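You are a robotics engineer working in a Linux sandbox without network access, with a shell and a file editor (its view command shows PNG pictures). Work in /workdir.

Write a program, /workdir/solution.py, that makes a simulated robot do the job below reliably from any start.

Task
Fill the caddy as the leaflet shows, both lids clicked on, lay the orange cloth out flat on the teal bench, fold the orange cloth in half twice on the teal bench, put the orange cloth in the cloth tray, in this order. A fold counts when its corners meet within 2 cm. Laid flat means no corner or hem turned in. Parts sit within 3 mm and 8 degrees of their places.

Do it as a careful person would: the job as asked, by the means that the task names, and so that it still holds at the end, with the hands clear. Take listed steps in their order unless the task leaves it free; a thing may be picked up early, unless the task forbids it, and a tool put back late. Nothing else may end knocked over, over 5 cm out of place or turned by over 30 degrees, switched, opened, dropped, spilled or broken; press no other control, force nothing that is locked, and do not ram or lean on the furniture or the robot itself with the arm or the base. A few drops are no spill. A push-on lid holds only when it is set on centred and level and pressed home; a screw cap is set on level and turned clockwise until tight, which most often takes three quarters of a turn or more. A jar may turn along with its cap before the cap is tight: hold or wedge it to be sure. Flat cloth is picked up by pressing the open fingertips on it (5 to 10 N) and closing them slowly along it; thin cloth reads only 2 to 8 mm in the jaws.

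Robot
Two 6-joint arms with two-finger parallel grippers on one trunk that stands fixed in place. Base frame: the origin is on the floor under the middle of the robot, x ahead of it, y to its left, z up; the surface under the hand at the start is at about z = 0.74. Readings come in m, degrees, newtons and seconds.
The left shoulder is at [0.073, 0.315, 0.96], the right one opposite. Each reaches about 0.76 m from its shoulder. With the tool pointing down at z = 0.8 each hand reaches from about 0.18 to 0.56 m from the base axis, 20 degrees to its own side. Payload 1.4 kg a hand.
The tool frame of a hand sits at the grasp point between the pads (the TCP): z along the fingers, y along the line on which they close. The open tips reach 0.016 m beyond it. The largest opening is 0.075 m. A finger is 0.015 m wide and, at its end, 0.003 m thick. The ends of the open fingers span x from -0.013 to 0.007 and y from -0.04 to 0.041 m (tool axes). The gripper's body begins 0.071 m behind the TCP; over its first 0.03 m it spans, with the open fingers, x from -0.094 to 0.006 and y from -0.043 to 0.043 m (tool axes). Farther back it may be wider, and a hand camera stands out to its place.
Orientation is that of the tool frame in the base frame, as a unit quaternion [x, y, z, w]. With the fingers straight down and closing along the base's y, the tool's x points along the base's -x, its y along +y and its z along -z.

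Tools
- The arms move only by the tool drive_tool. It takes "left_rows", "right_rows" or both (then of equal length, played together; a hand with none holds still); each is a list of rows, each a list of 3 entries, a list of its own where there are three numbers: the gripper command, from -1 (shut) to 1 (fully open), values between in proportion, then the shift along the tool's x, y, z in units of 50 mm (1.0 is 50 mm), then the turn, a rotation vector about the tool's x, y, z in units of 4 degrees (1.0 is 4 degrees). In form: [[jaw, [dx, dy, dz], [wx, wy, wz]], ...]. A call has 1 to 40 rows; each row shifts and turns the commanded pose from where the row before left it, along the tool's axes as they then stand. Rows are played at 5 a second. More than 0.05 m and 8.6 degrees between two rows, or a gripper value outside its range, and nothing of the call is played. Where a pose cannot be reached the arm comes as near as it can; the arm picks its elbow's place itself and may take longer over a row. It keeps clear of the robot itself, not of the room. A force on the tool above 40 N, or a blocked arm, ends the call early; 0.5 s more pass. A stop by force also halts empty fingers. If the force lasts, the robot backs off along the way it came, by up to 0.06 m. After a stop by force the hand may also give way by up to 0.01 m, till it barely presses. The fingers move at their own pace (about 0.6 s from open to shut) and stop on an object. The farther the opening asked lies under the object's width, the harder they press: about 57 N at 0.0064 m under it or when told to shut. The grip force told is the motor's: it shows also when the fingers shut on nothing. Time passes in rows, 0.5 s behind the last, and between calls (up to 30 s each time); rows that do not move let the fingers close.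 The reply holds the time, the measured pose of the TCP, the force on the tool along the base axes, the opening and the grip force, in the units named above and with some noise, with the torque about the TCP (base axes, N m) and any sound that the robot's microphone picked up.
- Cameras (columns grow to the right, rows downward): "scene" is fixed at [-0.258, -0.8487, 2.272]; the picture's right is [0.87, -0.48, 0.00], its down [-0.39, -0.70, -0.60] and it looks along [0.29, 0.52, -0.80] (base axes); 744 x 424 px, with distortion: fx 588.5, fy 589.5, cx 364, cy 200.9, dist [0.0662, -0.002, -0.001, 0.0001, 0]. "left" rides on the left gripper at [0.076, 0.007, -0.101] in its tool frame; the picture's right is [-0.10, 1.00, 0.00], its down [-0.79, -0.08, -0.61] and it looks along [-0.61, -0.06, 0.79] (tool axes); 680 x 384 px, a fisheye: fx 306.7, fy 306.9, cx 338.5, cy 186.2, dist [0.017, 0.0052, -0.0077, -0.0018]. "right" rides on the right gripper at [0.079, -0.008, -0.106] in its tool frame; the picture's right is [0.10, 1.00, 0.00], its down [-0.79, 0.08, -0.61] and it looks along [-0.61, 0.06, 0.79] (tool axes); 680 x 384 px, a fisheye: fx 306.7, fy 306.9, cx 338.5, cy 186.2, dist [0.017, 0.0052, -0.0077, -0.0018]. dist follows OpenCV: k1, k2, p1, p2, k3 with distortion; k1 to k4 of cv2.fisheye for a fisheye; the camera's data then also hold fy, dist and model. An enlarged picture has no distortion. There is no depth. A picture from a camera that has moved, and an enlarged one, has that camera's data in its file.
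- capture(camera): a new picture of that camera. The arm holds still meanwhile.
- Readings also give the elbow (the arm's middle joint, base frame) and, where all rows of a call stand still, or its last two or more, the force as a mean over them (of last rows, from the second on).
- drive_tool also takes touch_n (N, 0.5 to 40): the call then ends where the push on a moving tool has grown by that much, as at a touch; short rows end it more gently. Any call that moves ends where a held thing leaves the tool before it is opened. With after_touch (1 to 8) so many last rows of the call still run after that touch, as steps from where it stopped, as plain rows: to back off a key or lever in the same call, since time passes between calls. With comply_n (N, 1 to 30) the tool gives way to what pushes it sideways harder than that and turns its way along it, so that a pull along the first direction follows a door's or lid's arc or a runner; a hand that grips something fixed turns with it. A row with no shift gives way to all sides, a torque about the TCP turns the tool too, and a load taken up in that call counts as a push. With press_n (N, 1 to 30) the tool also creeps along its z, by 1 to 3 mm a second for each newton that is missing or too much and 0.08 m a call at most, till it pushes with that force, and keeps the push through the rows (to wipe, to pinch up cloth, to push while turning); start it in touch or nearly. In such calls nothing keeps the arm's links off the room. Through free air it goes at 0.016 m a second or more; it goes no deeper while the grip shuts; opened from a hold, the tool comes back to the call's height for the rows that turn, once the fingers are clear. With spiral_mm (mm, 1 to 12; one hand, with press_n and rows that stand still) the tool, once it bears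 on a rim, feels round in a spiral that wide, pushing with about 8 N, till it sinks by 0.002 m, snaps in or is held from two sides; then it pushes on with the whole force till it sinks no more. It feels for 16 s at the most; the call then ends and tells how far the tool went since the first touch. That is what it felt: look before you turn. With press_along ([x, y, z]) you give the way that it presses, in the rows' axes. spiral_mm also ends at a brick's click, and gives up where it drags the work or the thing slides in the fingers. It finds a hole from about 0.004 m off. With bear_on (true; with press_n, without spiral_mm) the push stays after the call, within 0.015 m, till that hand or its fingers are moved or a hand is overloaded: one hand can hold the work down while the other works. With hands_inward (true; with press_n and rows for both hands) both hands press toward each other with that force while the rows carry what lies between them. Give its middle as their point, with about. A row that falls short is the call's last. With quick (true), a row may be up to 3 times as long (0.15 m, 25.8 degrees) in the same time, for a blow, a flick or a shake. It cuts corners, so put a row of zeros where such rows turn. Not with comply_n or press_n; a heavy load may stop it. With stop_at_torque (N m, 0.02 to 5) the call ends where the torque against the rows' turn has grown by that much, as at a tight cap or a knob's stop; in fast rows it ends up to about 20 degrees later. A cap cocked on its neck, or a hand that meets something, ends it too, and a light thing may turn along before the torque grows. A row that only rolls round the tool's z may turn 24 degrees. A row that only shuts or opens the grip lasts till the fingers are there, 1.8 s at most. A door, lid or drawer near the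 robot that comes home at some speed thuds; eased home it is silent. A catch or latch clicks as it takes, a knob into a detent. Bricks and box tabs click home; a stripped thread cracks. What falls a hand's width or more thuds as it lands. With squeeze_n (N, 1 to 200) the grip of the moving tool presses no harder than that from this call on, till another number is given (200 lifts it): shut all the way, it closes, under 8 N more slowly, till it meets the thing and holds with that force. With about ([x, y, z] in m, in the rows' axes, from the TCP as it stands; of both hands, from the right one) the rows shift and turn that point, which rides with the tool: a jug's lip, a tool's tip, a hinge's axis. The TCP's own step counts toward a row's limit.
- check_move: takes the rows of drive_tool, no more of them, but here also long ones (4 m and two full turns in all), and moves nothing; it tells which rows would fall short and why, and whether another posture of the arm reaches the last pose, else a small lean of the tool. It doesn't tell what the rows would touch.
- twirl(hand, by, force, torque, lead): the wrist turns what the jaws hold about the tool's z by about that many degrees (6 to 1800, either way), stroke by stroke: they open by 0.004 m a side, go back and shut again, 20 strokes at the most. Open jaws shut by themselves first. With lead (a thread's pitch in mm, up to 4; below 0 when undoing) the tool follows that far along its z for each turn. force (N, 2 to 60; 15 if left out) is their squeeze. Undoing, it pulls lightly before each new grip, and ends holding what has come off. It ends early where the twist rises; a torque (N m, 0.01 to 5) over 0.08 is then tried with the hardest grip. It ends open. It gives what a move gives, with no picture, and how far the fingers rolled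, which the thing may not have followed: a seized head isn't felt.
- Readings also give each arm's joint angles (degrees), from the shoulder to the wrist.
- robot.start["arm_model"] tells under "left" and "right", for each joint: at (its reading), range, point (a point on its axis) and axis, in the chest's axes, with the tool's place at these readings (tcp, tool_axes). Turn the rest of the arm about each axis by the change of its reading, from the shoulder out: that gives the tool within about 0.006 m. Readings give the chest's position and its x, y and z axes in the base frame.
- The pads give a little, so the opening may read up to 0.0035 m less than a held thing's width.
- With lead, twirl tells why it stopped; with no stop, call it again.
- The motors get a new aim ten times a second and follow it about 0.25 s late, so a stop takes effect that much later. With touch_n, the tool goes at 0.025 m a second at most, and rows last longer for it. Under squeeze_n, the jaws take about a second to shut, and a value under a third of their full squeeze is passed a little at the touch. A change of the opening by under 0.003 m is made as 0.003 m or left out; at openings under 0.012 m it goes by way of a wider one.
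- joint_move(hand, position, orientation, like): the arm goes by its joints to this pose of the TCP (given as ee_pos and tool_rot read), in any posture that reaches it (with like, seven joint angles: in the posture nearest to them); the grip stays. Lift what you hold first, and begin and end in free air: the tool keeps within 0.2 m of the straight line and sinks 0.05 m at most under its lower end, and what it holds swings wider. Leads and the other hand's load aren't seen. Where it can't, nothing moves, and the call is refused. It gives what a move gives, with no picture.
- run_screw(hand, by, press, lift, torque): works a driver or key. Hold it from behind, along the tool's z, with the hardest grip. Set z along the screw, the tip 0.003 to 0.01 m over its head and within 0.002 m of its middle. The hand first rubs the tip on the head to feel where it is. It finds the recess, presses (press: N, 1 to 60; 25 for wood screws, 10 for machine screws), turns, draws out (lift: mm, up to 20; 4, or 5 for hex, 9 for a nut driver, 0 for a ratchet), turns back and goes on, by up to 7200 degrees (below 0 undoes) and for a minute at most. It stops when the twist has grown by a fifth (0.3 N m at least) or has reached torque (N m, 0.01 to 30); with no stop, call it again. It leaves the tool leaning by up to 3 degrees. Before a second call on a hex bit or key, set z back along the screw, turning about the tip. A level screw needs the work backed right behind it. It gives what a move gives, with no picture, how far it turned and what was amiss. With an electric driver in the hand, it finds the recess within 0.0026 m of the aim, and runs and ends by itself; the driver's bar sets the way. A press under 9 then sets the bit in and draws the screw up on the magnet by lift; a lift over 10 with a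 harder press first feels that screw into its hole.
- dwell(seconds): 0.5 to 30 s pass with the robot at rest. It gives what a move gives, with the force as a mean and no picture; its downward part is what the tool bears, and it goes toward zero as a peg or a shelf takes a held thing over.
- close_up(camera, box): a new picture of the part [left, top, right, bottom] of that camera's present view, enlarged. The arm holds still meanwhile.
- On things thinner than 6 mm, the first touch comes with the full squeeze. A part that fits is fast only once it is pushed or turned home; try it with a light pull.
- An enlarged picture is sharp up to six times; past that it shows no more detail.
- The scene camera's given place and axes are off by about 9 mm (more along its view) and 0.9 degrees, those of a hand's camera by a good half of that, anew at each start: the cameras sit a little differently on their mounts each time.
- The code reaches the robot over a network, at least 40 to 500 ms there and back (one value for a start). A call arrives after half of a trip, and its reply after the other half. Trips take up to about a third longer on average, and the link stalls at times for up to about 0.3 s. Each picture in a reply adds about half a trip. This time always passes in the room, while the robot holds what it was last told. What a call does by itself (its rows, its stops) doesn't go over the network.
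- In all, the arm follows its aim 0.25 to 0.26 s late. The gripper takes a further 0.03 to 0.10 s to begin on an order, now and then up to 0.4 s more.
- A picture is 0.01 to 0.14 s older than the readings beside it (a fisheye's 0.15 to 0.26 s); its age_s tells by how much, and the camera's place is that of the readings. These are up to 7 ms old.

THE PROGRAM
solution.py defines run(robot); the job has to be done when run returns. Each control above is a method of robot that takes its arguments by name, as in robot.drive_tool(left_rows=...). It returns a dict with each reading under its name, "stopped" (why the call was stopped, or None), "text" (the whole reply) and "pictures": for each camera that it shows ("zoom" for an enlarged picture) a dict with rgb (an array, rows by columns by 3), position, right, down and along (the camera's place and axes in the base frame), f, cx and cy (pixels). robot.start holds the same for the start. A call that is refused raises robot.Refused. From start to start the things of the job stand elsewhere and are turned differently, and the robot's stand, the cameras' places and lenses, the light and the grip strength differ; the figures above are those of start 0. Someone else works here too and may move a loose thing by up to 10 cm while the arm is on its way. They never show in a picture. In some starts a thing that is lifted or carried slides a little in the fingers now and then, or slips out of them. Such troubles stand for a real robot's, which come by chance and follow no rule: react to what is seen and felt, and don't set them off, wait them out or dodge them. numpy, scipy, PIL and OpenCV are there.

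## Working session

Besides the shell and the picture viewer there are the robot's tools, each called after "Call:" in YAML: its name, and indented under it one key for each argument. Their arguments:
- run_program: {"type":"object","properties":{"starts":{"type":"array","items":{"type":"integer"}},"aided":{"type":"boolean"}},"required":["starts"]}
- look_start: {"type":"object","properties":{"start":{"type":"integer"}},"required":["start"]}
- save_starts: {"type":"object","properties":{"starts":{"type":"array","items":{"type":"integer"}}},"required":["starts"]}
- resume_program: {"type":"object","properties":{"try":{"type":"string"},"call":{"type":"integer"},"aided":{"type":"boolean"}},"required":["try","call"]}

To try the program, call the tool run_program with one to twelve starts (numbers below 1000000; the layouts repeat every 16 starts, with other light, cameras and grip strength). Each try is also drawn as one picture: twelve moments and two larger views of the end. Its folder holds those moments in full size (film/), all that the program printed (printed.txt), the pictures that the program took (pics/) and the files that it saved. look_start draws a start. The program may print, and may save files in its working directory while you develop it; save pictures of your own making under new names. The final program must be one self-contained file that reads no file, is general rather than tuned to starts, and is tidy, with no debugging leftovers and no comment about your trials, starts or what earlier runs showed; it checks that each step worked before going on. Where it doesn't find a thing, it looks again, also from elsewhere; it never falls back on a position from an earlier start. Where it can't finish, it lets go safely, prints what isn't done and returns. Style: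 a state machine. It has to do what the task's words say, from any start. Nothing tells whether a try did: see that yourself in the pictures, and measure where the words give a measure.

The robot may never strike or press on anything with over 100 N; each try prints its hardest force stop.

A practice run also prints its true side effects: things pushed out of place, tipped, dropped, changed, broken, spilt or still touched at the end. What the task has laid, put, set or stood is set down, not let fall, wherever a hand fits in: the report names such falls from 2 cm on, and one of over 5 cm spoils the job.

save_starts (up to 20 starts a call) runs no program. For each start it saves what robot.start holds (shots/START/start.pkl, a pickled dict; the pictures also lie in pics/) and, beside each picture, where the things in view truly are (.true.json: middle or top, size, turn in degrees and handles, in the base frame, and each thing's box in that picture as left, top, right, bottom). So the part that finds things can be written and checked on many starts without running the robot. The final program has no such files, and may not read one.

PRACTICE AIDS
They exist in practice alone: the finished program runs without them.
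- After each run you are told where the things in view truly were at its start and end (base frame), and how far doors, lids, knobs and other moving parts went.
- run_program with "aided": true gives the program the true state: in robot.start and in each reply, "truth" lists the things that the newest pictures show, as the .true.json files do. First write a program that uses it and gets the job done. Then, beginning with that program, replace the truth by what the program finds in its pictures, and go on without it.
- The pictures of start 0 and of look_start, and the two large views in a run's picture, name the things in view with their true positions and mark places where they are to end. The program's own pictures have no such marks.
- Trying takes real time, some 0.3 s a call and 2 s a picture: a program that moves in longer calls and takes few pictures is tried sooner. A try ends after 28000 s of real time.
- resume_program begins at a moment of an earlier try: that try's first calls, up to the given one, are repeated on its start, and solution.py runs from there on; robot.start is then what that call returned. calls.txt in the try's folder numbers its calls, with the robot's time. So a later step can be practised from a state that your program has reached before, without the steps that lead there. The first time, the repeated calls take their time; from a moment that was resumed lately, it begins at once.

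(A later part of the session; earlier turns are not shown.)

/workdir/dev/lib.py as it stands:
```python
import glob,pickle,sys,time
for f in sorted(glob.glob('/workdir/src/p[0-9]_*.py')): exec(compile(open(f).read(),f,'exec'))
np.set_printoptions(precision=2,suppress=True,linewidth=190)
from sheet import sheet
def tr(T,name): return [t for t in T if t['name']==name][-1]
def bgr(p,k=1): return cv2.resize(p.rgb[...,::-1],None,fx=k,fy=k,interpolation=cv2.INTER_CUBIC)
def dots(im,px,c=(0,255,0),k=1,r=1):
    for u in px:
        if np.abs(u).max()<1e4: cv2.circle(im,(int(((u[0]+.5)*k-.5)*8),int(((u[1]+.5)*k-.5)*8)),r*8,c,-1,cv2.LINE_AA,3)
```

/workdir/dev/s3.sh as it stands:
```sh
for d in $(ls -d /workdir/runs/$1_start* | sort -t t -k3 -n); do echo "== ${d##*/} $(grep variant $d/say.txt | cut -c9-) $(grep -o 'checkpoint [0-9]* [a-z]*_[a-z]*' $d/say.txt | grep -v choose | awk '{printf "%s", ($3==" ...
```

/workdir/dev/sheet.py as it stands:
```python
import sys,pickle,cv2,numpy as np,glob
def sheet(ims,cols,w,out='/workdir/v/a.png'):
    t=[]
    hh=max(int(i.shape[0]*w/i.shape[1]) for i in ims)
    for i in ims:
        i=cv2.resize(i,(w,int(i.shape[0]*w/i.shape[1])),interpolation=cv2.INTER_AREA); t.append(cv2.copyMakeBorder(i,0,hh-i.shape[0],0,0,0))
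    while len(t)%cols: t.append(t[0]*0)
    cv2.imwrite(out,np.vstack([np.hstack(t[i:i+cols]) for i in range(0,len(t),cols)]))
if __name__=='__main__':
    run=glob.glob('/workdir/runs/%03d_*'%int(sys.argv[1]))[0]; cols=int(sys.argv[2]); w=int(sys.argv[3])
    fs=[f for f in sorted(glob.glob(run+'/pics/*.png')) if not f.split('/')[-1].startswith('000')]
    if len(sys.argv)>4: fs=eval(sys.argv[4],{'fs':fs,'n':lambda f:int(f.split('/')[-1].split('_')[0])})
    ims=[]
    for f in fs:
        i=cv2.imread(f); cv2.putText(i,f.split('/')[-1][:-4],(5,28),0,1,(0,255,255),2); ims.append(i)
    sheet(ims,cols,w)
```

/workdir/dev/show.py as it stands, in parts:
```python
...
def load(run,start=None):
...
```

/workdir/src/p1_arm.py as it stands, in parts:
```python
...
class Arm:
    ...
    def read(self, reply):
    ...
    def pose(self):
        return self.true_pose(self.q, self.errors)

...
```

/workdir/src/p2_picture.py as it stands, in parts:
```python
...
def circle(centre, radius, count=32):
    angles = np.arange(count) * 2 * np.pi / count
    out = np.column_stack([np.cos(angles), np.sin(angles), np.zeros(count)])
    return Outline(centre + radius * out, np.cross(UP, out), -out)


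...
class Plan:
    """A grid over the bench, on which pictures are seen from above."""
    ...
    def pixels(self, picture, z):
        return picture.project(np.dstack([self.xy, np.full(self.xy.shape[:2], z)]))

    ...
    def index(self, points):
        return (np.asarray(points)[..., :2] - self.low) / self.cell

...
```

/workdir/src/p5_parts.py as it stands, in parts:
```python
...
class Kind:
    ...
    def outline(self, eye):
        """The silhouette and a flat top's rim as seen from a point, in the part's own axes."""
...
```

```bash
cd /workdir/dev; bash s3.sh 104 | grep -v "TROUBLE fold_once\|far \|peek\|shut" | cut -c1-140
```

```text
== 104_start64  sssddd F339 dd F396 fssssssdd F630 dd F684 dd F739 ft
flaps l 351 w1.8 [136,136] [144,96] [[-139,26,1],[137,16,3]]
flaps l 408 w1.8 [135,135] [97,96] [[-139,23,1],[139,15,1]]
flaps r 409 w1.8 [140,145] [73,65] [[-140,-5,9],[135,-9,11]]
see packet 444 A0.27 len [161,154,165,156]  t17 MAX 24 xy 24 [[1,-7,1],[1,-2,13],[-2,16,1],[-1,-8,2]]
flaps l 640 w2.2 [136,138] [127,115] [[-134,32,9],[140,7,1]]
flaps l 696 w1.8 [137,139] [128,90] [[-137,25,8],[139,8,1]]
flaps l 750 w1.8 [137,138] [125,97] [[-138,22,8],[140,9,1]]
flaps r 751 w1.8 [128,142] [121,110] [[-140,-9,1],[139,-19,1]]
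see packet 783 A0.26 len [155,153,156,155]  t16 MAX 19 xy 19 [[1,2,1],[1,-12,6],[-1,4,11],[-2,7,1]]
see tray 802 A0.26 len [149,149,163,158]  t25 MAX 21 xy 20 [[6,-1,5],[-5,-13,10],[-3,7,12],[3,7,5]]
== 104_start65  ssssdddd F390 dd F443 dd F496 dd F552 dd F606 dd F659 dd F715 dd F769 d
flaps l 400 w2.2 [133,135] [99,69] [[-137,22,3],[140,13,1]]
flaps r 401 w1.9 [147,127] [52,90] [[-143,-9,12],[133,-22,1]]
flaps l 453 w1.9 [134,135] [96,81] [[-137,19,3],[141,15,1]]
flaps r 454 w1.9 [147,128] [57,94] [[-142,-9,13],[135,-17,1]]
flaps l 508 w1.9 [134,135] [94,70] [[-139,17,3],[140,12,1]]
flaps r 509 w1.9 [147,126] [59,90] [[-143,-10,12],[134,-20,1]]
flaps l 562 w1.9 [135,135] [93,76] [[-138,14,3],[140,16,1]]
flaps r 563 w1.9 [146,130] [57,90] [[-142,-10,13],[137,-13,1]]
flaps l 616 w1.9 [134,135] [94,69] [[-138,13,3],[140,17,1]]
flaps r 617 w1.9 [147,128] [56,90] [[-143,-13,13],[135,-14,1]]
flaps l 671 w1.9 [135,137] [93,70] [[-139,16,3],[140,13,1]]
flaps r 672 w1.9 [146,129] [54,94] [[-142,-8,13],[136,-16,1]]
flaps l 725 w1.9 [135,135] [96,65] [[-139,16,3],[140,14,1]]
flaps r 726 w2.2 [147,128] [60,93] [[-143,-11,12],[135,-17,1]]
flaps l 779 w2.2 [135,136] [93,68] [[-138,17,3],[140,13,1]]
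flaps r 780 w2.5 [147,127] [55,90] [[-143,-8,13],[135,-17,1]]
CAP
== 104_start66  ssd F301 dddd F391 ssdd F494 ft
flaps l 313 w1.8 [130,134] [81,76] [[-138,27,1],[135,1,1]]
flaps r 314 w2.0 [98,123] [109,91] [[-101,4,1],[125,-35,1]]
flaps l 403 w1.8 [134,135] [91,94] [[-141,15,1],[137,12,1]]
flaps r 404 w2.0 [113,125] [132,91] [[-108,-14,1],[132,-22,1]]
flaps l 504 w2.4 [128,137] [115,116] [[-142,15,1],[134,13,1]]
flaps r 505 w1.8 [130,133] [107,94] [[-136,-15,1],[140,-19,3]]
see packet 537 A0.26 len [159,154,152,154]  t20 MAX 22 xy 17 [[3,-8,1],[-1,4,20],[1,9,6],[-3,-5,1]]
see tray 556 A0.26 len [153,155,158,151]  t24 MAX 19 xy 19 [[2,-1,5],[0,-10,13],[-2,10,12],[0,1,5]]
== 104_start67  sssssddsdsdssssssdd F612 dd F669 ft
flaps l 624 w1.9 [142,142] [91,76] [[-139,19,8],[136,16,9]]
flaps r 625 w1.6 [137,118] [60,111] [[-143,-19,1],[106,-13,15]]
flaps l 681 w1.9 [143,142] [96,81] [[-139,23,7],[137,18,9]]
flaps r 682 w1.9 [136,139] [59,93] [[-141,-13,1],[130,-13,13]]
see packet 711 A0.24 len [150,155,149,149]  t21 MAX 12 xy 12 [[4,-5,1],[0,2,10],[0,-1,2],[-5,4,3]]
see tray 730 A0.26 len [152,158,152,152]  t20 MAX 14 xy 14 [[2,3,5],[3,-5,12],[1,-4,7],[-6,6,9]]
== 104_start68  ssdddsssssssddddd F550 ft
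TROUBLE spread_cloth 316 Trouble('the cloth is not in the fingers') swing 
flaps l 560 w1.9 [135,134] [116,107] [[-141,13,1],[122,2,1]]
flaps r 561 w1.9 [132,139] [72,77] [[-138,-20,3],[135,-11,9]]
see packet 592 A0.24 len [154,149,142,155]  t20 MAX 27 xy 24 [[4,4,2],[6,5,13],[4,2,3],[-13,-12,2]]
see tray 611 A0.25 len [150,150,153,153]  t22 MAX 23 xy 21 [[5,7,6],[7,-5,20],[0,8,7],[-11,-8,6]]
== 104_start69  
TROUBLE take_part 93 Trouble('there is no way to take the tube') take 
TROUBLE take_part 103 Trouble('there is no way to take the tube') take 
TROUBLE take_part 113 Trouble('there is no way to take the tube') take 
TROUBLE take_part 123 Trouble('there is no way to take the tube') take 
TROUBLE take_part 133 Trouble('there is no way to take the tube') take 
TROUBLE take_part 143 Trouble('there is no way to take the tube') take 
== 104_start70  ssdd F309 ftsssssdd F529 ft
flaps l 319 w1.7 [131,133] [100,94] [[-139,21,1],[137,12,1]]
flaps r 320 w1.7 [133,148] [67,60] [[-140,-14,3],[136,-22,13]]
see packet 350 A0.26 len [152,156,157,157]  t12 MAX 8 xy 7 [[-1,1,1],[1,-3,6],[1,4,1],[-2,-3,2]]
see tray 369 A0.25 len [149,150,149,165]  t26 MAX 20 xy 20 [[-3,5,5],[8,-12,9],[0,6,6],[-4,3,6]]
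see tray 373 A0.25 len [149,151,149,163]  t26 MAX 20 xy 20 [[-3,5,5],[8,-12,9],[0,6,6],[-4,3,6]]
TROUBLE spread_cloth 389 Trouble('a move was stopped: stopped in row 10 (left hand): the arm was blocked (hand on the other arm); the comman
flaps l 538 w1.7 [132,140] [96,117] [[-136,9,9],[135,12,3]]
flaps r 539 w2.4 [135,138] [43,116] [[-139,-21,4],[140,-16,1]]
see packet 573 A0.26 len [157,155,153,159]  t12 MAX 11 xy 8 [[1,-1,1],[3,-4,10],[-1,3,11],[-4,2,3]]
see tray 590 A0.26 len [150,151,161,160]  t25 MAX 32 xy 30 [[1,8,5],[6,-21,17],[-3,5,17],[-3,8,6]]
== 104_start71  sssdd F321 ft
flaps l 331 w2.2 [134,136] [90,90] [[-142,25,2],[136,10,1]]
flaps r 332 w3.0 [138,134] [78,123] [[-137,-3,6],[137,-20,1]]
TROUBLE inspect_packet 366 Trouble('a move was stopped: out of reach') see 
see packet 377 A0.26 len [149,154,155,160]  t24 MAX 21 xy 21 [[-1,5,1],[6,-14,9],[-4,6,8],[-2,4,2]]
see tray 396 A0.26 len [150,159,161,161]  t30 MAX 44 xy 44 [[-6,12,5],[21,-23,10],[-8,3,13],[-7,9,6]]
== 104_start72  ssssddd F357 ft
flaps l 367 w1.8 [135,129] [84,109] [[-137,14,1],[138,16,1]]
flaps r 368 w1.8 [135,140] [55,111] [[-140,-17,6],[125,-5,15]]
see packet 398 A0.25 len [151,159,145,155]  t23 MAX 18 xy 12 [[2,-2,1],[-2,7,16],[1,-5,2],[0,1,1]]
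see tray 417 A0.26 len [152,157,148,157]  t24 MAX 18 xy 10 [[1,3,5],[-2,-1,22],[0,-6,6],[0,5,5]]
== 104_start73  ssddsd F390 fssssssssddXdd F733 dd F789 
TROUBLE take_part 75 Trouble('the steel lid is not where it was') take 
flaps l 400 w2.0 [136,134] [100,108] [[-140,24,1],[136,8,1]]
flaps r 401 w2.0 [132,127] [102,96] [[-137,-10,1],[139,-21,1]]
TROUBLE inspect_packet 436 Trouble('a move was stopped: out of reach') see 
see packet 448 A0.27 len [161,151,158,165]  t19 MAX 27 xy 26 [[-1,5,1],[6,-18,13],[0,8,16],[-4,5,2]]
flaps l 745 w2.0 [132,141] [106,109] [[-138,20,9],[133,11,1]]
flaps r 746 w2.0 [117,137] [127,94] [[-124,2,1],[137,-20,4]]
flaps l 801 w2.0 [132,142] [110,109] [[-137,19,10],[134,13,1]]
flaps r 802 w2.0 [126,134] [128,78] [[-135,-13,1],[138,-17,2]]
CAP
== 104_start74  sssddXdd F377 dd F430 dd F488 dd F543 dd F598 dd F654 dd F710 dd F762 d
flaps l 388 w1.8 [142,137] [102,99] [[-140,8,1],[136,19,9]]
flaps r 389 w1.8 [134,141] [103,125] [[-140,-22,1],[139,-11,1]]
flaps l 442 w1.8 [141,136] [82,115] [[-139,9,1],[136,19,9]]
flaps r 443 w1.8 [131,140] [105,131] [[-139,-18,1],[140,-10,1]]
flaps l 498 w1.8 [139,137] [82,127] [[-139,14,2],[139,16,7]]
flaps l 553 w1.8 [140,138] [84,126] [[-140,11,1],[137,18,7]]
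flaps l 610 w1.8 [140,138] [90,116] [[-140,11,1],[137,18,7]]
flaps r 611 w1.8 [133,138] [107,137] [[-141,-20,1],[139,-14,1]]
flaps l 666 w1.8 [141,138] [86,110] [[-142,5,1],[136,23,7]]
flaps r 667 w1.8 [131,135] [105,132] [[-138,-23,1],[141,-8,1]]
flaps l 720 w1.8 [139,136] [84,121] [[-139,10,1],[137,18,7]]
flaps r 721 w2.2 [130,135] [106,131] [[-139,-19,1],[140,-13,1]]
flaps l 772 w1.8 [139,137] [87,104] [[-140,8,1],[138,14,7]]
flaps r 773 w2.4 [132,131] [106,130] [[-139,-18,1],[140,-14,1]]
CAP
== 104_start75  ssssddsddd F424 ddXdd F529 ddd F599 dd F654 dd F708 dd F761 dd
flaps l 434 w2.3 [137,131] [90,77] [[-134,21,3],[140,6,2]]
flaps r 435 w2.3 [115,139] [118,72] [[-121,7,1],[135,-21,12]]
flaps l 539 w2.3 [137,134] [97,72] [[-138,16,4],[140,10,2]]
flaps r 540 w2.3 [126,137] [110,86] [[-133,-10,1],[136,-18,10]]
flaps l 611 w1.8 [138,134] [94,73] [[-137,21,4],[140,14,2]]
flaps r 612 w2.0 [127,113] [96,94] [[-133,-8,1],[139,-17,7]]
flaps l 664 w2.4 [137,134] [93,72] [[-138,16,4],[139,12,2]]
flaps r 665 w2.3 [125,137] [111,89] [[-131,-13,1],[139,-18,8]]
flaps l 718 w2.3 [137,133] [96,79] [[-138,16,4],[138,11,2]]
flaps r 719 w1.8 [126,136] [113,90] [[-133,-12,1],[138,-18,7]]
flaps l 769 w1.9 [137,133] [93,73] [[-138,15,4],[139,12,2]]
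flaps r 770 w2.3 [125,137] [115,87] [[-133,-12,1],[139,-16,8]]
CAP
```

```bash
cd /workdir/runs; for s in 64 66 67 68 70 71 72; do echo == $s; grep -E "shut|see packet|see tray" -A1 104_start$s/say.txt | grep -E "shut|drop|see" | sed -E "s/ blunt \[[^]]*\]//; s/, /,/g" | cut -c1-170; done; ls 104_start70/pics | tail -8; ls 104_start70/film; cat ../dev/fv2.py
```

```text
== 64
see packet 444 A0.27 U0.738 at [399,105] len [161,154,165,156] open 0.29 top 17 MAX 24 xy 24 [[1,-7,1],[1,-2,13],[-2,16,1],[-1,-8,2]]
see cloth 450 A0.28 U0.734 at [400,105] len [164,154,166,157] open 0.29 top 17
see packet 783 A0.26 U0.751 at [401,88] len [155,153,156,155] open 0.26 top 16 MAX 19 xy 19 [[1,2,1],[1,-12,6],[-1,4,11],[-2,7,1]]
  shut w6.5 -1/-1/14
see tray 802 A0.26 U0.752 at [380,-296] len [149,149,163,158] open 0.27 top 25 MAX 21 xy 20 [[6,-1,5],[-5,-13,10],[-3,7,12],[3,7,5]]
== 66
see packet 537 A0.26 U0.753 at [418,46] len [159,154,152,154] open 0.26 top 20 MAX 22 xy 17 [[3,-8,1],[-1,4,20],[1,9,6],[-3,-5,1]]
  shut w8.4 -1/-1/12
see tray 556 A0.26 U0.752 at [420,-350] len [153,155,158,151] open 0.27 top 24 MAX 19 xy 19 [[2,-1,5],[0,-10,13],[-2,10,12],[0,1,5]]
== 67
TROUBLE spread_cloth 318 Trouble('the cloth is not in the fingers') shut 
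see packet 711 A0.24 U0.765 at [416,91] len [150,155,149,149] open 0.26 top 21 MAX 12 xy 12 [[4,-5,1],[0,2,10],[0,-1,2],[-5,4,3]]
  shut w11.9 -1/-1/12
see tray 730 A0.26 U0.755 at [430,-303] len [152,158,152,152] open 0.26 top 20 MAX 14 xy 14 [[2,3,5],[3,-5,12],[1,-4,7],[-6,6,9]]
== 68
see packet 592 A0.24 U0.766 at [397,40] len [154,149,142,155] open 0.26 top 20 MAX 27 xy 24 [[4,4,2],[6,5,13],[4,2,3],[-13,-12,2]]
  shut w9.3 0/-1/12
see tray 611 A0.25 U0.759 at [385,-352] len [150,150,153,153] open 0.26 top 22 MAX 23 xy 21 [[5,7,6],[7,-5,20],[0,8,7],[-11,-8,6]]
== 70
see packet 350 A0.26 U0.751 at [413,80] len [152,156,157,157] open 0.26 top 12 MAX 8 xy 7 [[-1,1,1],[1,-3,6],[1,4,1],[-2,-3,2]]
  shut w2.4 -0/0/14
see tray 369 A0.25 U0.757 at [434,-308] len [149,150,149,165] open 0.26 top 26 MAX 20 xy 20 [[-3,5,5],[8,-12,9],[0,6,6],[-4,3,6]]
see tray 373 A0.25 U0.758 at [436,-311] len [149,151,149,163] open 0.26 top 26 MAX 20 xy 20 [[-3,5,5],[8,-12,9],[0,6,6],[-4,3,6]]
see packet 573 A0.26 U0.749 at [416,80] len [157,155,153,159] open 0.26 top 12 MAX 11 xy 8 [[1,-1,1],[3,-4,10],[-1,3,11],[-4,2,3]]
  shut w4.4 -0/-0/13
see tray 590 A0.26 U0.750 at [439,-287] len [150,151,161,160] open 0.27 top 25 MAX 32 xy 30 [[1,8,5],[6,-21,17],[-3,5,17],[-3,8,6]]
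== 71
see packet 377 A0.26 U0.755 at [416,188] len [149,154,155,160] open 0.27 top 24 MAX 21 xy 21 [[-1,5,1],[6,-14,9],[-4,6,8],[-2,4,2]]
  shut w2.0 -2/24/13
see tray 396 A0.26 U0.747 at [419,-188] len [150,159,161,161] open 0.27 top 30 MAX 44 xy 44 [[-6,12,5],[21,-23,10],[-8,3,13],[-7,9,6]]
== 72
see packet 398 A0.25 U0.759 at [403,36] len [151,159,145,155] open 0.25 top 23 MAX 18 xy 12 [[2,-2,1],[-2,7,16],[1,-5,2],[0,1,1]]
  shut w11.9 -2/-1/12
see tray 417 A0.26 U0.754 at [391,-354] len [152,157,148,157] open 0.25 top 24 MAX 18 xy 10 [[1,3,5],[-2,-1,22],[0,-6,6],[0,5,5]]
631_left.json
631_left.png
632_right.json
632_right.png
648_right.json
648_right.png
650_right.json
650_right.png
00_0s.png
01_43s.png
02_98s.png
03_146s.png
04_206s.png
05_318s.png
06_443s.png
07_693s.png
08_818s.png
09_967s.png
10_1207s.png
11_1353s.png
"""fv2.py RUN px cols START:i,j,k ... : top views at the i-th see"""
from show import *
import sys,os
run=int(sys.argv[1]); W=int(sys.argv[2]); k=int(sys.argv[3]); ims=[]
for a in sys.argv[4:]:
    s,which=(a.split(':')+[''])[:2]; LOG,calls,P=load(run,s); E=[e for e in LOG if e[0]=='see']
    for j in (eval('['+which+']') if which else range(len(E))):
        if j>=len(E): continue
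        e=E[j]; n=e[1]; c=(e[4].min(0)+e[4].max(0))/2; h=.19 if np.ptp(e[4],axis=0).max()>.24 else .13; pl=Plan(c-h,c+h,2*h/W); ps=[P[q] for q in range(n-4,n+1) if q in P and P[q].tool.p[2]>.88]
        vs=[p.read(p.rgb,pl.pixels(p,.742)) for p in ps]; w=[p.read(p.clear,pl.pixels(p,.742))>.99 for p in ps]; im=vs[0]
        for i,v in zip(vs[1:],w[1:]): im=np.where(v[...,None],i,im)
        im=np.uint8(im)[...,::-1].copy()
        for i,q in enumerate(e[5]): u=pl.index(q); cv2.circle(im,(int(u[1]),int(u[0])),3,[(255,0,0),(0,255,0),(0,0,0),(255,255,255)][i],1)
        im=im[::-1,::-1][:W,:W].copy(); cv2.putText(im,f'{s}/{j} {n}',(3,12),0,.42,(0,255,255),1); ims.append(im)
    del LOG,calls,P
ims+=[ims[0]*0]*(-len(ims)%k); cv2.imwrite('/workdir/v/a.png',np.vstack([np.hstack(ims[i:i+k]) for i in range(0,len(ims),k)]))
```

```bash
cd /workdir/dev; cat show.py | head -40; python3 - <<'E'
from show import *
ims=[]
for s,ns in ((70,(350,369,573,590)),(71,(377,396))):
    LOG,calls,P=load(104,s)
    E=[e for e in LOG if e[0]=='see' and e[1] in ns]
    for e in E:
        n=e[1]; c=e[3].mean(0); pl=Plan(c-.12,c+.12,.24/400); ps=[P[q] for q in range(n-4,n+1) if q in P]
        p=ps[0]; im=np.uint8(p.read(p.rgb,pl.pixels(p,.748)))[...,::-1].copy()
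        for i,q in enumerate(e[5]): u=pl.index(q); cv2.circle(im,(int(u[1]),int(u[0])),3,[(255,0,0),(0,255,0),(0,0,0),(255,255,255)][i],1)
        im=im[::-1,::-1][:400,:400].copy(); cv2.putText(im,f'{s} {n}',(3,12),0,.42,(0,255,255),1); ims.append(im)
cv2.imwrite('/workdir/v/a.png',np.vstack([np.hstack(ims[0::2]),np.hstack(ims[1::2])]))
E
```

```text
from lib import *
def load(run,start=None):
    d=glob.glob('/workdir/runs/%03d_start%s'%(run,'*' if start is None else start))[0]
    LOG=pickle.load(open(d+'/log.pkl','rb')); calls={e[1]:e for e in LOG if e[0]=='call'}; P={}
    for e in LOG:
        if e[0]=='look':
            r=calls[e[1]][4]; p=Picture(list(r['pictures'].values())[0]); p.pose=Pose(*e[3]); p.tool=Pose(*e[4]); p.opening=e[5]; p.state=e[6]; p.hand=e[2]; p.truth={t['name']:t for t in r.get('truth',[])}
            p.unmasked=p.clear.copy()
            for pts in finger_points(p.opening,.002):
                for part in (pts[:18],pts[9:]): p.hide(to_world(p.tool,part))
            p.hide(to_world(p.tool, block([-0.1, -0.06, -0.13], [0.007, 0.06, -0.061], 6)))
            P[e[1]]=p
    return LOG,calls,P
if __name__=='__main__':
    LOG,calls,P=load(int(sys.argv[1]),sys.argv[2]); ims=[]
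    for n,p in P.items():
        im=bgr(p); im[p.clear==0]//=2; sv=Survey([]); sv.state=p.state
        for name in FIXTURES:
            po=sv.pose_of(name); dots(im,p.project(placed(po,box_outline(FIXTURES[name],to_local(po,p.pose.p))).points),(0,0,255))
        cv2.putText(im,str(n),(5,28),0,1,(0,255,255),2); ims.append(im)
    sheet(ims,4,450)
```

View /workdir/v/a.png

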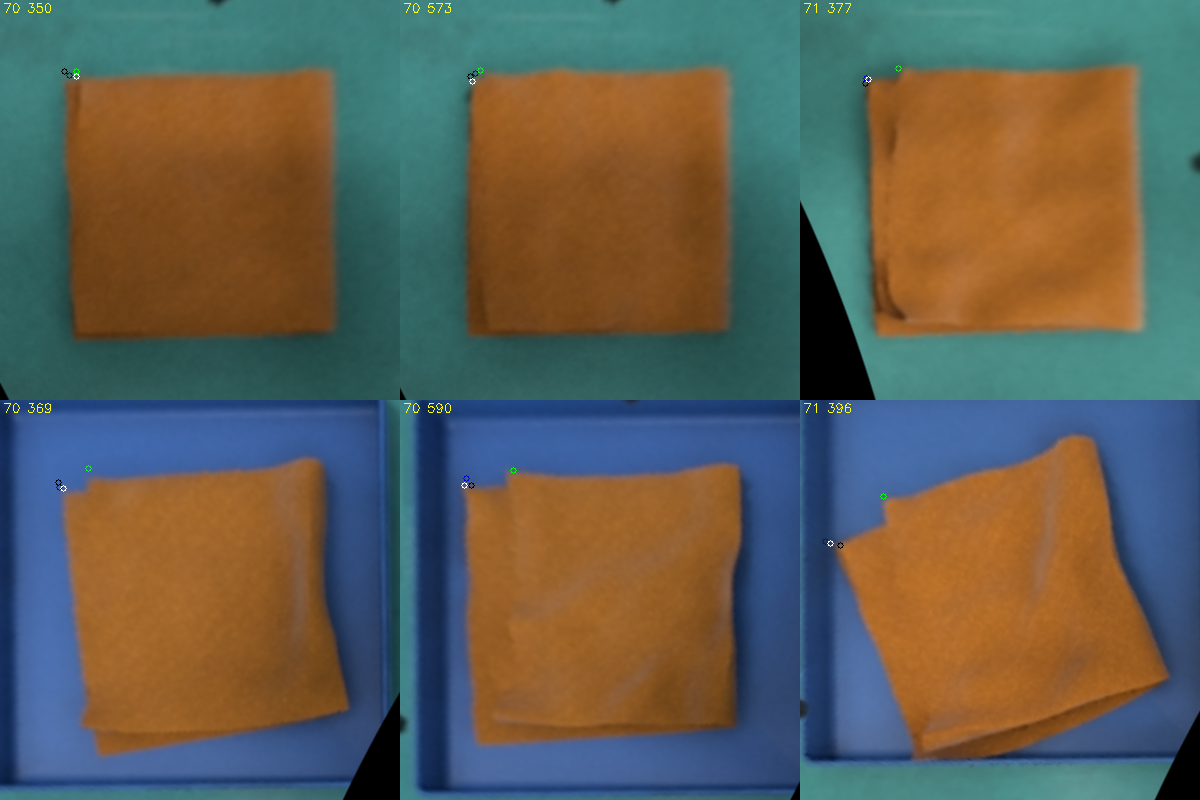

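```bash
cd /workdir/dev; cat lib.py | head -30; cat tk4.py; cd ..; for r in 100 101 102 103; do for d in runs/${r}_start*; do echo "${d##*/} $(grep variant $d/say.txt | cut -c9-40) $(grep -E '^see packet|shut w|^see tray' $d/say.txt | sed -E 's/.*top ([0-9]+) MAX ([0-9]+) xy ([0-9]+).*/t\1 M\2/' | tr '\n' ' ')"; done; done 2>/dev/null | grep shut
```

```text
import glob,pickle,sys,time
for f in sorted(glob.glob('/workdir/src/p[0-9]_*.py')): exec(compile(open(f).read(),f,'exec'))
np.set_printoptions(precision=2,suppress=True,linewidth=190)
from sheet import sheet
def tr(T,name): return [t for t in T if t['name']==name][-1]
def bgr(p,k=1): return cv2.resize(p.rgb[...,::-1],None,fx=k,fy=k,interpolation=cv2.INTER_CUBIC)
def dots(im,px,c=(0,255,0),k=1,r=1):
    for u in px:
        if np.abs(u).max()<1e4: cv2.circle(im,(int(((u[0]+.5)*k-.5)*8),int(((u[1]+.5)*k-.5)*8)),r*8,c,-1,cv2.LINE_AA,3)
"""tk4.py RUN:START:see:cornerpos ... zoom on a corner in all four pictures"""
from show import *
import sys
ims=[]
for a in sys.argv[1:]:
    run,s,j,pos=map(int,a.split(':')); LOG,calls,P=load(run,s); E=[e for e in LOG if e[0]=='see']; e=E[j]; n=e[1]
    tip=e[4][pos]; pl=Plan(tip-.055,tip+.055,.11/250); ps=[P[q] for q in range(n-4,n+1) if q in P and P[q].tool.p[2]>.88]
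    ps=sorted(ps,key=lambda p:-p.read(p.clear,pl.pixels(p,.742)).mean()+norm(p.pose.p[:2]-tip))[:1]
    for p in ps:
        im=np.uint8(p.read(p.rgb,pl.pixels(p,.742)))[...,::-1].copy()
        for i,q in enumerate(e[5]): u=pl.index(q); cv2.circle(im,(int(u[1]),int(u[0])),3,(0,0,0),1)
        z=e[5][np.argmin(norm(e[5][:,:2]-tip))][2]
        im=im[::-1,::-1][:250,:250].copy(); cv2.putText(im,f'{a} z{z*1e3-740:.0f}',(3,12),0,.42,(0,255,255),1); ims.append(im)
    del LOG,calls,P
k=6; ims+=[ims[0]*0]*(-len(ims)%k); cv2.imwrite('/workdir/v/a.png',np.vstack([np.hstack(ims[i:i+k]) for i in range(0,len(ims),k)]))
102_start12 (0.026, 0.044, 4, 0.024) t27 M17   shut w12.2 -0/-1/1 t22 M13 
102_start15 (0.026, 0.044, 4, 0.024) t17 M14   shut w8.0 -2/-1/1 t25 M15 
102_start18 (0.026, 0.044, 4, 0.024) t13 M9   shut w2.3 -3/-1/1 t24 M21 
102_start2 (0.026, 0.044, 0, 0.024) t14 M4   shut w1.8 -2/-3/-3 t35 M29 
102_start24 (0.026, 0.044, 0, 0.024) t30 M26   shut w1.7 -7/0/-3 t30 M39 
102_start28 (0.026, 0.044, 4, 0.024) t22 M14   shut w12.0 1/-1/1 t22 M11 
102_start31 (0.026, 0.044, 0, 0.024) t21 M12   shut w2.9 1/-1/-2 t22 M18 
102_start4 (0.026, 0.044, 4, 0.024) t21 M27   shut w10.6 -0/-1/2 t29 M22 
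102_start8 (0.032, 0.05, 4, 0.027) t18 M13   shut w2.0 -2/0/1 t25 M32 
103_start12 (0.028, 0.044, 0.007, 0.014) (0.   shut w7.8 1/-0/14 t24 M17 
103_start15 (0.028, 0.044, 0.007, 0.014) (0.   shut w2.8 -4/-1/13 t27 M28 
103_start16 (0.028, 0.044, 0.007, 0.014) (0.   shut w6.4 -3/-0/14 t23 M12 
103_start18 (0.036, 0.052, 0.008, 0.014) (0.   shut w3.4 -1/-3/14 t28 M11 
103_start2 (0.036, 0.052, 0.008, 0.014) (0.   shut w9.0 -2/-1/12 t25 M14 
103_start20 (0.036, 0.052, 0.008, 0.014) (0.   shut w11.3 -1/-0/13 t18 M9 
103_start24 (0.028, 0.044, 0.007, 0.014) (0.   shut w3.7 -4/0/14 t27 M27 
103_start28 (0.036, 0.052, 0.008, 0.014) (0.   shut w7.8 0/1/14 t23 M18 
103_start31 (0.036, 0.052, 0.008, 0.014) (0.   shut w12.2 2/-2/12 t22 M11 
103_start8 (0.028, 0.044, 0.007, 0.014) (0.   shut w2.9 -1/-1/14 t26 M28 
```

```bash
cd /workdir/runs; for d in 103_start{15,18,24,8,2,20,31} 102_start{18,8}; do echo "== $d"; sed -n '/^see packet/,$p' $d/say.txt | grep -E "see|peek|shut" | sed -E "s/ blunt \[[^]]*\]//; s/, /,/g; s/A0.* at//" | cut -c1-150; done
```

```text
== 103_start15
== 103_start18
== 103_start24
== 103_start8
== 103_start2
== 103_start20
== 103_start31
== 102_start18
see packet 160  [419,38] len [149,156,157,154] open 0.27 top 13 MAX 9 xy 8 [[-5,0,1],[3,-1,6],[1,3,1],[0,-2,1]]
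  peek down 169 [416,-35,738] [[74,145,1],[82,144,6],[80,148,1],[79,143,1]]
  shut w2.3 -3/-1/1
  peek pinched 173 [417,-25,739] [[73,136,1],[80,125,6],[76,136,2],[78,134,1]]
  peek laid 176 [419,-414,753] [[64,146,5],[76,128,9],[67,145,6],[68,146,5]]
see tray 183  [419,-350] len [149,151,156,160] open 0.27 top 24 MAX 21 xy 20 [[-5,4,5],[7,-13,9],[-2,4,7],[-1,5,5]]
== 102_start8
see packet 222  [399,37] len [156,152,158,159] open 0.26 top 18 MAX 13 xy 12 [[1,2,1],[-1,-9,7],[-1,4,10],[-1,3,1]]
  peek down 230 [399,-32,739] [[76,146,1],[74,136,7],[74,149,10],[74,147,1]]
  shut w2.0 -2/0/1
  peek pinched 234 [403,-26,739] [[73,139,1],[70,124,7],[69,140,12],[71,142,1]]
  peek laid 236 [393,-418,758] [[80,158,5],[76,126,11],[71,156,18],[78,159,5]]
see tray 243  [394,-338] len [154,151,163,156] open 0.28 top 25 MAX 32 xy 32 [[4,8,5],[1,-23,11],[-6,7,18],[2,9,5]]
```

```bash
cd /workdir/runs; for d in 103_start{15,18,24,8,2,20,31}; do echo "== $d"; sed -n '/take_packet/,$p' $d/say.txt | grep -E "see|peek|shut" | sed -E "s/ blunt \[[^]]*\]//; s/, /,/g; s/A0.* at//" | cut -c1-150; done
```

```text
== 103_start15
  peek down 233 [399,23,742] [[89,134,10],[62,118,3],[80,137,3],[77,124,20]]
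  shut w2.8 -4/-1/13
  peek pinched 237 [399,37,739] [[92,123,10],[64,109,3],[83,127,3],[79,113,20]]
  peek laid 239 [375,-362,755] [[76,136,16],[51,125,8],[65,142,9],[66,132,24]]
see tray 246  [375,-296] len [153,160,154,171] open 0.27 top 27 MAX 28 xy 27 [[11,2,17],[-14,-9,8],[0,8,10],[1,-2,25]]
== 103_start18
  peek down 212 [414,-25,741] [[82,136,1],[78,135,2],[78,144,1],[75,145,5]]
  shut w3.4 -1/-3/14
  peek pinched 216 [406,-4,739] [[90,114,1],[87,113,2],[86,121,1],[83,117,7]]
  peek laid 219 [418,-413,753] [[93,130,5],[89,128,6],[87,130,7],[85,124,11]]
see tray 226  [428,-359] len [154,147,147,153] open 0.26 top 28 MAX 11 xy 9 [[4,2,5],[0,0,6],[-2,2,7],[-4,-3,11]]
== 103_start24
  peek down 249 [400,-32,741] [[74,150,10],[54,143,3],[78,131,1],[75,141,1]]
  shut w3.7 -4/0/14
  peek pinched 253 [406,-17,739] [[66,132,12],[47,125,4],[72,116,1],[69,125,1]]
  peek laid 255 [391,-414,756] [[53,146,22],[35,134,10],[62,140,5],[59,146,6]]
see tray 262  [380,-353] len [148,156,157,151] open 0.26 top 27 MAX 27 xy 27 [[1,4,21],[-17,-7,10],[10,-2,5],[7,4,6]]
== 103_start8
  peek down 194 [396,-36,741] [[77,139,1],[78,138,1],[74,151,16],[74,137,21]]
  shut w2.9 -1/-1/14
  peek pinched 198 [398,-19,739] [[76,122,1],[77,122,1],[69,132,19],[72,113,23]]
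  peek laid 200 [389,-414,755] [[77,135,5],[76,136,5],[70,139,25],[78,114,23]]
see tray 207  [389,-353] len [148,150,162,160] open 0.26 top 26 MAX 28 xy 26 [[2,4,5],[1,5,5],[-5,8,25],[3,-17,23]]
== 103_start2
  peek down 175 [422,-26,742] [[74,136,1],[75,133,1],[75,140,1],[75,138,2]]
  shut w9.0 -2/-1/12
  peek pinched 179 [422,-15,739] [[75,125,1],[76,122,1],[75,129,1],[74,126,3]]
  peek laid 181 [420,-415,756] [[76,146,5],[74,145,6],[71,147,9],[69,134,10]]
see tray 188  [420,-351] len [153,155,154,150] open 0.26 top 25 MAX 14 xy 13 [[4,3,5],[2,2,6],[-2,4,9],[-4,-9,9]]
== 103_start20
  peek down 211 [401,-30,741] [[74,143,9],[73,143,11],[75,139,1],[76,140,1]]
  shut w11.3 -1/-0/13
  peek pinched 215 [402,-12,739] [[73,125,9],[71,127,14],[74,122,1],[75,125,1]]
  peek laid 217 [383,-412,755] [[83,127,11],[81,128,13],[83,133,5],[84,134,5]]
see tray 224  [384,-357] len [155,154,153,153] open 0.26 top 18 MAX 9 xy 7 [[0,-4,11],[-2,-2,13],[0,2,5],[1,3,5]]
== 103_start31
  peek down 192 [398,23,742] [[71,145,11],[70,142,12],[71,147,17],[77,131,0]]
  shut w12.2 2/-2/12
  peek pinched 196 [401,36,740] [[69,133,11],[67,129,11],[68,132,17],[74,118,0]]
  peek laid 199 [379,-363,753] [[69,144,13],[68,133,11],[71,136,16],[75,137,5]]
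see tray 206  [381,-304] len [154,159,156,154] open 0.26 top 22 MAX 11 xy 10 [[-2,6,13],[-3,-4,11],[0,-2,16],[4,0,5]]
```

```bash
cd /workdir/dev; cat > pl.py <<'E'
from show import *
import sys
def arm_at(LOG,calls,P,n,name='right'):
    r=calls[n][4]; return r
for a in sys.argv[1:]:
    run,s=map(int,a.split(':')); LOG,calls,P=load(run,s); d='/workdir/runs/%03d_start%d'%(run,s)
    says=[e[1] for e in LOG if e[0]=='say']; cks=[int(x.split()[1]) for x in says if x.startswith('checkpoint') and 'take_packet' in x]
    for ck in cks:
        class U(pickle.Unpickler):
            def persistent_load(s,i): return None if i=='robot' else globals()[i[6:]]
        job=U(open(d+'/ck%d.pkl'%ck,'rb')).load(); arm=job.hands.right; sh=job.shape
        side=int(np.argmin(sh.middles[:,1])); mid=sh.middles[side]; o=sh.outline[np.abs(sh.outline[:,0]-mid[0])<.01][:,1].min()
        T=[t for t in calls[ck-1][4].get('truth',[]) if t['name']=='orange cloth']
        print('==',a,ck,'outline-mid %.0f'%((o-mid[1])*1e3))
        for n in range(ck+1,ck+16):
            e=calls[n]
            if e[2]!='drive_tool' or 'right_rows' not in e[3]: continue
            arm.read(e[4]); st=arm.stance
            if st.tip[2]>.7465: 
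                if arm.width<.03: break
                continue
            f=[st.tip+arm.pose.R[:,1]*k*arm.width/2-mid for k in (-1,1)]
            print('  ',n,len(e[3]['right_rows']),'w%.1f'%(arm.width*1e3),'%.0f/%.0f/%.1f'%st[1:],'plough',(f[0]*1e3).round(1),'pin',(f[1]*1e3).round(1),arm.force,e[4]['stopped'] or '')
E
python3 pl.py 104:70 104:71 104:64 104:67 104:72 103:18 103:8
```

```text
== 104:70 350 outline-mid -1
== 104:70 573 outline-mid -0
== 104:71 377 outline-mid -2
== 104:64 783 outline-mid -2
== 104:67 711 outline-mid -0
== 104:72 398 outline-mid -0
== 103:18 203 outline-mid 0
== 103:8 187 outline-mid -0
```

```bash
cd /workdir/dev; python3 - <<'E'
s=open('pl.py').read()
s=s.replace("        for n in range(ck+1","        seen=0\n        for n in range(ck+1").replace("if arm.width<.03: break","if seen: break").replace("            f=[st","            seen=1; f=[st")
open('pl.py','w').write(s)
E
python3 pl.py 104:70 104:71 104:64 104:67 104:72 103:18 103:8
```

```text
== 104:70 350 outline-mid -1
   358 3 w52.7 1/0/8.7 plough [  0.5 -17.   -1.1] pin [-0.1 35.1  6.8] [-3.4 -1.4  6.1] 
   359 11 w2.4 -0/0/13.6 plough [ 3.7 28.3 -0.2] pin [ 3.7 30.6  0.4] [-3.7 -7.3  8.5] 
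   360 2 w2.4 -0/0/13.6 plough [ 3.7 28.4 -0.1] pin [ 3.7 30.7  0.4] [-4.14 -6.99  8.07] 
   361 2 w2.4 -0/0/13.6 plough [ 3.7 28.6 -0.1] pin [ 3.7 30.9  0.4] [-3.77 -6.75  7.99] 
== 104:70 573 outline-mid -0
   579 3 w52.7 1/-0/8.3 plough [ -1.  -17.6  -0.9] pin [-1.5 34.5  6.8] [-0.4 -0.5  6.7] 
   580 11 w4.4 -0/-0/13.2 plough [ 0.8 26.5 -0.4] pin [ 0.8 30.8  0.6] [-3.9 -7.3  7.5] 
   581 2 w4.4 -1/-0/13.2 plough [ 0.8 26.6 -0.4] pin [ 0.8 30.9  0.6] [-4.41 -7.53  8.19] 
   582 2 w4.4 -0/-0/13.2 plough [ 0.8 26.7 -0.4] pin [ 0.8 31.   0.6] [-4.32 -6.93  8.35] 
== 104:71 377 outline-mid -2
   384 5 w53.2 -1/24/8.0 plough [ -3.6 -17.    1. ] pin [-3.1 35.7  8.4] [-5.7 -5.2  3. ] 
   385 3 w53.2 -1/23/7.9 plough [ -4.  -17.    0.3] pin [-3.4 35.7  7.6] [-6.  -5.8  8.5] 
   386 11 w2.0 -2/24/13.5 plough [ 5.7 31.5  1.4] pin [ 5.8 33.5  1.9] [-4.5 -7.5  9.8] 
   387 2 w2.0 -2/24/13.5 plough [ 5.7 31.7  1.5] pin [ 5.8 33.7  2. ] [-4.22 -8.1   9.33] 
   388 2 w2.0 -2/24/13.5 plough [ 5.7 31.7  1.5] pin [ 5.8 33.7  2. ] [-4.22 -8.14  9.66] 
== 104:64 783 outline-mid -2
   790 5 w53.0 -0/-0/8.3 plough [ -1.  -17.1   2. ] pin [-0.6 35.4  9.6] [-3.9 -2.4  1.9] 
   791 3 w53.0 -0/-0/8.3 plough [ -0.7 -17.3  -1.4] pin [-0.3 35.1  6.2] [-2.5 -1.7  6.2] 
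   792 11 w6.5 -1/-1/14.0 plough [ 2.1 30.   0.4] pin [ 2.2 36.3  2. ] [-4.1 -5.7  7.2] 
   793 2 w6.5 -1/-1/14.0 plough [ 2.1 30.2  0.4] pin [ 2.2 36.5  2. ] [-4.25 -6.41  7.41] 
   794 2 w6.5 -1/-1/14.0 plough [ 2.1 30.3  0.4] pin [ 2.2 36.6  2. ] [-3.75 -6.1   7.78] 
== 104:67 711 outline-mid -0
   719 3 w52.9 -0/-0/8.6 plough [ -0.5 -16.3  -0.1] pin [-0.4 36.   7.8] [1.6 1.3 8.3] 
   720 11 w11.9 -1/-1/12.1 plough [ 0.3 14.2  0.8] pin [ 0.5 25.9  3.3] [-3.9 -8.5  8.3] 
   721 2 w11.9 -1/-1/12.1 plough [ 0.3 14.3  0.8] pin [ 0.5 26.   3.3] [-3.95 -8.57  8.27] 
   722 2 w11.9 -1/-1/12.2 plough [ 0.3 14.4  0.8] pin [ 0.5 26.1  3.3] [-4.28 -8.75  8.8 ] 
== 104:72 398 outline-mid -0
   406 3 w53.3 -1/-0/8.4 plough [ -1.4 -16.4  -2.8] pin [-0.4 36.3  5. ] [ 1.8 -0.5  7.4] 
   407 11 w11.9 -2/-1/12.5 plough [ 3.1 17.3 -1.9] pin [ 3.6 28.9  0.7] [-3.  -7.8  8.8] 
   408 2 w11.9 -2/-1/12.5 plough [ 3.1 17.2 -1.9] pin [ 3.6 28.9  0.7] [-2.33 -7.34  8.3 ] 
   409 2 w11.9 -2/-1/12.4 plough [ 3.1 17.2 -1.9] pin [ 3.6 28.9  0.7] [-2.01 -7.24  8.29] 
== 103:18 203 outline-mid 0
   211 3 w52.0 -0/-0/8.5 plough [ -3.8 -18.7  -2.9] pin [-3.7 32.7  4.7] [2.2 2.6 7. ] 
   213 11 w3.4 -1/-3/13.7 plough [-11.4  26.7  -1.9] pin [-11.4  30.   -1.1] [-5.  -5.6  8.3] 
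   214 2 w3.4 -1/-3/13.6 plough [-11.3  26.7  -1.9] pin [-11.3  30.   -1.1] [-4.49 -5.92  8.1 ] 
   215 2 w3.4 -1/-3/13.6 plough [-11.3  26.7  -1.9] pin [-11.3  30.   -1.1] [-4.7  -5.64  8.04] 
== 103:8 187 outline-mid -0
   193 3 w44.0 0/0/8.7 plough [ -1.  -17.6  -2.3] pin [-1.3 25.9  4.3] [-1.5  0.1  4.6] 
   195 11 w2.9 -1/-1/13.5 plough [ 0.6 19.  -1.2] pin [ 0.6 21.8 -0.6] [-3.4 -6.   8.2] 
   196 2 w2.9 -1/-1/13.5 plough [ 0.6 19.2 -1.2] pin [ 0.6 22.  -0.6] [-3.58 -6.03  7.6 ] 
   197 2 w2.9 -1/-1/13.5 plough [ 0.6 19.3 -1.2] pin [ 0.6 22.1 -0.6] [-3.27 -5.93  7.35] 
```

```bash
cd /workdir/runs; for s in 64 66 67 70 71 72 73; do echo "== $s"; grep -B14 -E "^see packet" 104_start$s/say.txt | grep -E "pinch|flaps|far|seen|drop|see packet" | sed -E "s/ blunt \[[^]]*\]//; s/, /,/g; s/A0.* at//; s/ cam \[[^]]*\]//; s/^ +//" | cut -c1-140; done
```

```text
== 64
flaps l 408 w1.8 [135,135] [97,96] [[-139,23,1],[139,15,1]]
flaps r 409 w1.8 [140,145] [73,65] [[-140,-5,9],[135,-9,11]]
drop 411 l -90/0/0 w1.8 [337,151,750]
far 419 held [69,125,30] 61/18/-35 [[142,159,1],[186,61,17],[187,68,1],[141,157,2]]
seen 419 [140,156]
far 424 held [32,141,19] 81/5/-35 [[142,159,1],[165,111,15],[166,125,1],[141,157,2]]
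seen 424 [166,122]
far 429 held [18,161,28] 81/9/-35 [[142,159,1],[153,142,18],[153,153,1],[140,158,2]]
seen 429 [154,150]
drop 433 r 82/9/-35 w1.8 [342,167,764]
see packet 444  [399,105] len [161,154,165,156] open 0.29 top 17 MAX 24 xy 24 [[1,-7,1],[1,-2,13],[-2,16,1],[-1,-8,2]]
flaps l 750 w1.8 [137,138] [125,97] [[-138,22,8],[140,9,1]]
flaps r 751 w1.8 [128,142] [121,110] [[-140,-9,1],[139,-19,1]]
drop 753 l -90/-0/1 w1.8 [337,149,751]
far 761 held [66,119,28] 61/16/-35 [[142,158,1],[190,64,1],[196,79,2],[143,156,1]]
seen 761 [142,154]
far 764 held [30,138,24] 82/4/-35 [[142,158,1],[165,116,1],[166,132,2],[141,158,2]]
seen 764 [165,130]
far 769 held [18,146,21] 82/4/-35 [[142,158,1],[157,132,3],[157,148,7],[139,161,1]]
seen 769 [156,145]
drop 773 r 82/4/-35 w1.8 [341,154,762]
see packet 783  [401,88] len [155,153,156,155] open 0.26 top 16 MAX 19 xy 19 [[1,2,1],[1,-12,6],[-1,4,11],[-2,7,1]]
== 66
flaps l 504 w2.4 [128,137] [115,116] [[-142,15,1],[134,13,1]]
flaps r 505 w1.8 [130,133] [107,94] [[-136,-15,1],[140,-19,3]]
drop 507 l -90/0/1 w1.8 [358,97,751]
far 515 held [64,122,29] 61/5/-36 [[137,155,1],[188,75,17],[187,81,1],[138,151,1]]
seen 515 [138,155]
far 520 held [31,140,23] 82/0/-35 [[137,155,1],[162,126,18],[161,129,1],[138,152,1]]
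seen 520 [161,127]
far 522 held [18,152,24] 81/0/-35 [[137,155,1],[153,147,21],[153,149,3],[136,157,1]]
seen 522 [152,146]
drop 526 r 82/1/-35 w1.8 [360,106,767]
see packet 537  [418,46] len [159,154,152,154] open 0.26 top 20 MAX 22 xy 17 [[3,-8,1],[-1,4,20],[1,9,6],[-3,-5,1]]
== 67
flaps l 681 w1.9 [143,142] [96,81] [[-139,23,7],[137,18,9]]
flaps r 682 w1.9 [136,139] [59,93] [[-141,-13,1],[130,-13,13]]
drop 684 l -91/0/0 w1.9 [356,142,751]
far 692 held [64,117,24] 62/16/-35 [[139,158,1],[194,76,4],[193,73,1],[138,157,11]]
seen 692 [138,156]
far 694 held [30,136,24] 81/4/-35 [[139,158,1],[165,128,7],[164,125,1],[137,159,8]]
seen 694 [164,126]
far 697 held [15,148,24] 82/4/-35 [[139,158,1],[149,154,9],[148,151,1],[137,160,5]]
seen 697 [149,152]
drop 701 r 82/4/-35 w1.9 [357,148,760]
see packet 711  [416,91] len [150,155,149,149] open 0.26 top 21 MAX 12 xy 12 [[4,-5,1],[0,2,10],[0,-1,2],[-5,4,3]]
== 70
flaps l 319 w1.7 [131,133] [100,94] [[-139,21,1],[137,12,1]]
flaps r 320 w1.7 [133,148] [67,60] [[-140,-14,3],[136,-22,13]]
drop 322 l -90/-0/-1 w1.7 [350,140,753]
far 330 held [66,117,27] 61/12/-36 [[136,160,1],[193,67,4],[199,78,1],[135,155,2]]
seen 330 [136,156]
far 334 held [29,138,24] 82/4/-35 [[136,161,1],[166,124,5],[168,132,1],[135,156,2]]
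seen 334 [165,129]
far 339 held [11,146,24] 82/4/-35 [[136,161,1],[149,150,5],[150,157,1],[135,156,2]]
seen 339 [147,153]
drop 340 r 81/1/-35 w1.7 [355,142,764]
see packet 350  [413,80] len [152,156,157,157] open 0.26 top 12 MAX 8 xy 7 [[-1,1,1],[1,-3,6],[1,4,1],[-2,-3,2]]
flaps l 538 w1.7 [132,140] [96,117] [[-136,9,9],[135,12,3]]
flaps r 539 w2.4 [135,138] [43,116] [[-139,-21,4],[140,-16,1]]
drop 541 l -90/-0/0 w1.7 [354,144,750]
far 549 held [65,121,30] 61/16/-35 [[136,153,1],[194,76,4],[195,85,5],[131,152,3]]
seen 549 [135,151]
far 554 held [32,139,27] 82/4/-35 [[136,153,1],[169,125,6],[167,133,5],[130,155,3]]
seen 554 [164,130]
far 559 held [13,138,21] 82/3/-35 [[136,153,1],[152,141,6],[149,148,7],[130,155,3]]
seen 559 [147,145]
drop 563 r 82/-0/-35 w1.7 [355,136,761]
see packet 573  [416,80] len [157,155,153,159] open 0.26 top 12 MAX 11 xy 8 [[1,-1,1],[3,-4,10],[-1,3,11],[-4,2,3]]
== 71
flaps l 331 w2.2 [134,136] [90,90] [[-142,25,2],[136,10,1]]
flaps r 332 w3.0 [138,134] [78,123] [[-137,-3,6],[137,-20,1]]
drop 334 l -90/0/0 w2.2 [357,252,752]
far 343 held [62,122,29] 61/37/-35 [[133,160,1],[188,79,6],[189,101,5],[132,158,2]]
seen 343 [132,158]
far 348 held [27,134,21] 89/22/-34 [[133,160,1],[162,126,6],[157,148,4],[132,158,2]]
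seen 348 [154,146]
far 352 held [16,131,23] 82/24/-35 [[133,160,1],[153,132,7],[146,152,5],[132,159,2]]
seen 352 [144,151]
drop 356 r 82/24/-35 w2.2 [360,239,764]
see packet 377  [416,188] len [149,154,155,160] open 0.27 top 24 MAX 21 xy 21 [[-1,5,1],[6,-14,9],[-4,6,8],[-2,4,2]]
== 72
flaps l 367 w1.8 [135,129] [84,109] [[-137,14,1],[138,16,1]]
flaps r 368 w1.8 [135,140] [55,111] [[-140,-17,6],[125,-5,15]]
drop 370 l -90/1/1 w1.8 [339,94,752]
far 378 held [67,118,25] 61/4/-35 [[142,149,1],[194,72,15],[190,57,1],[139,152,1]]
seen 378 [142,150]
far 383 held [30,139,19] 82/-0/-35 [[142,150,1],[165,124,17],[163,108,1],[139,153,1]]
seen 383 [166,121]
far 386 held [17,153,25] 82/0/-35 [[142,150,1],[152,152,17],[151,134,1],[140,153,1]]
seen 386 [153,150]
drop 388 r 82/0/-35 w1.8 [344,100,763]
see packet 398  [403,36] len [151,159,145,155] open 0.25 top 23 MAX 18 xy 12 [[2,-2,1],[-2,7,16],[1,-5,2],[0,1,1]]
== 73
flaps l 400 w2.0 [136,134] [100,108] [[-140,24,1],[136,8,1]]
flaps r 401 w2.0 [132,127] [102,96] [[-137,-10,1],[139,-21,1]]
drop 403 l -90/-0/-0 w2.0 [354,249,751]
far 412 held [66,119,28] 61/37/-35 [[134,160,1],[185,63,8],[189,100,10],[132,157,2]]
seen 412 [134,158]
far 417 held [31,139,23] 88/24/-35 [[134,160,1],[162,117,2],[158,147,1],[131,159,2]]
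seen 417 [156,145]
far 422 held [21,135,22] 88/24/-35 [[134,160,1],[154,125,6],[149,153,6],[131,159,2]]
seen 422 [148,151]
drop 426 r 82/25/-35 w2.0 [365,242,767]
see packet 448  [415,189] len [161,151,158,165] open 0.26 top 19 MAX 27 xy 26 [[-1,5,1],[6,-18,13],[0,8,16],[-4,5,2]]
```

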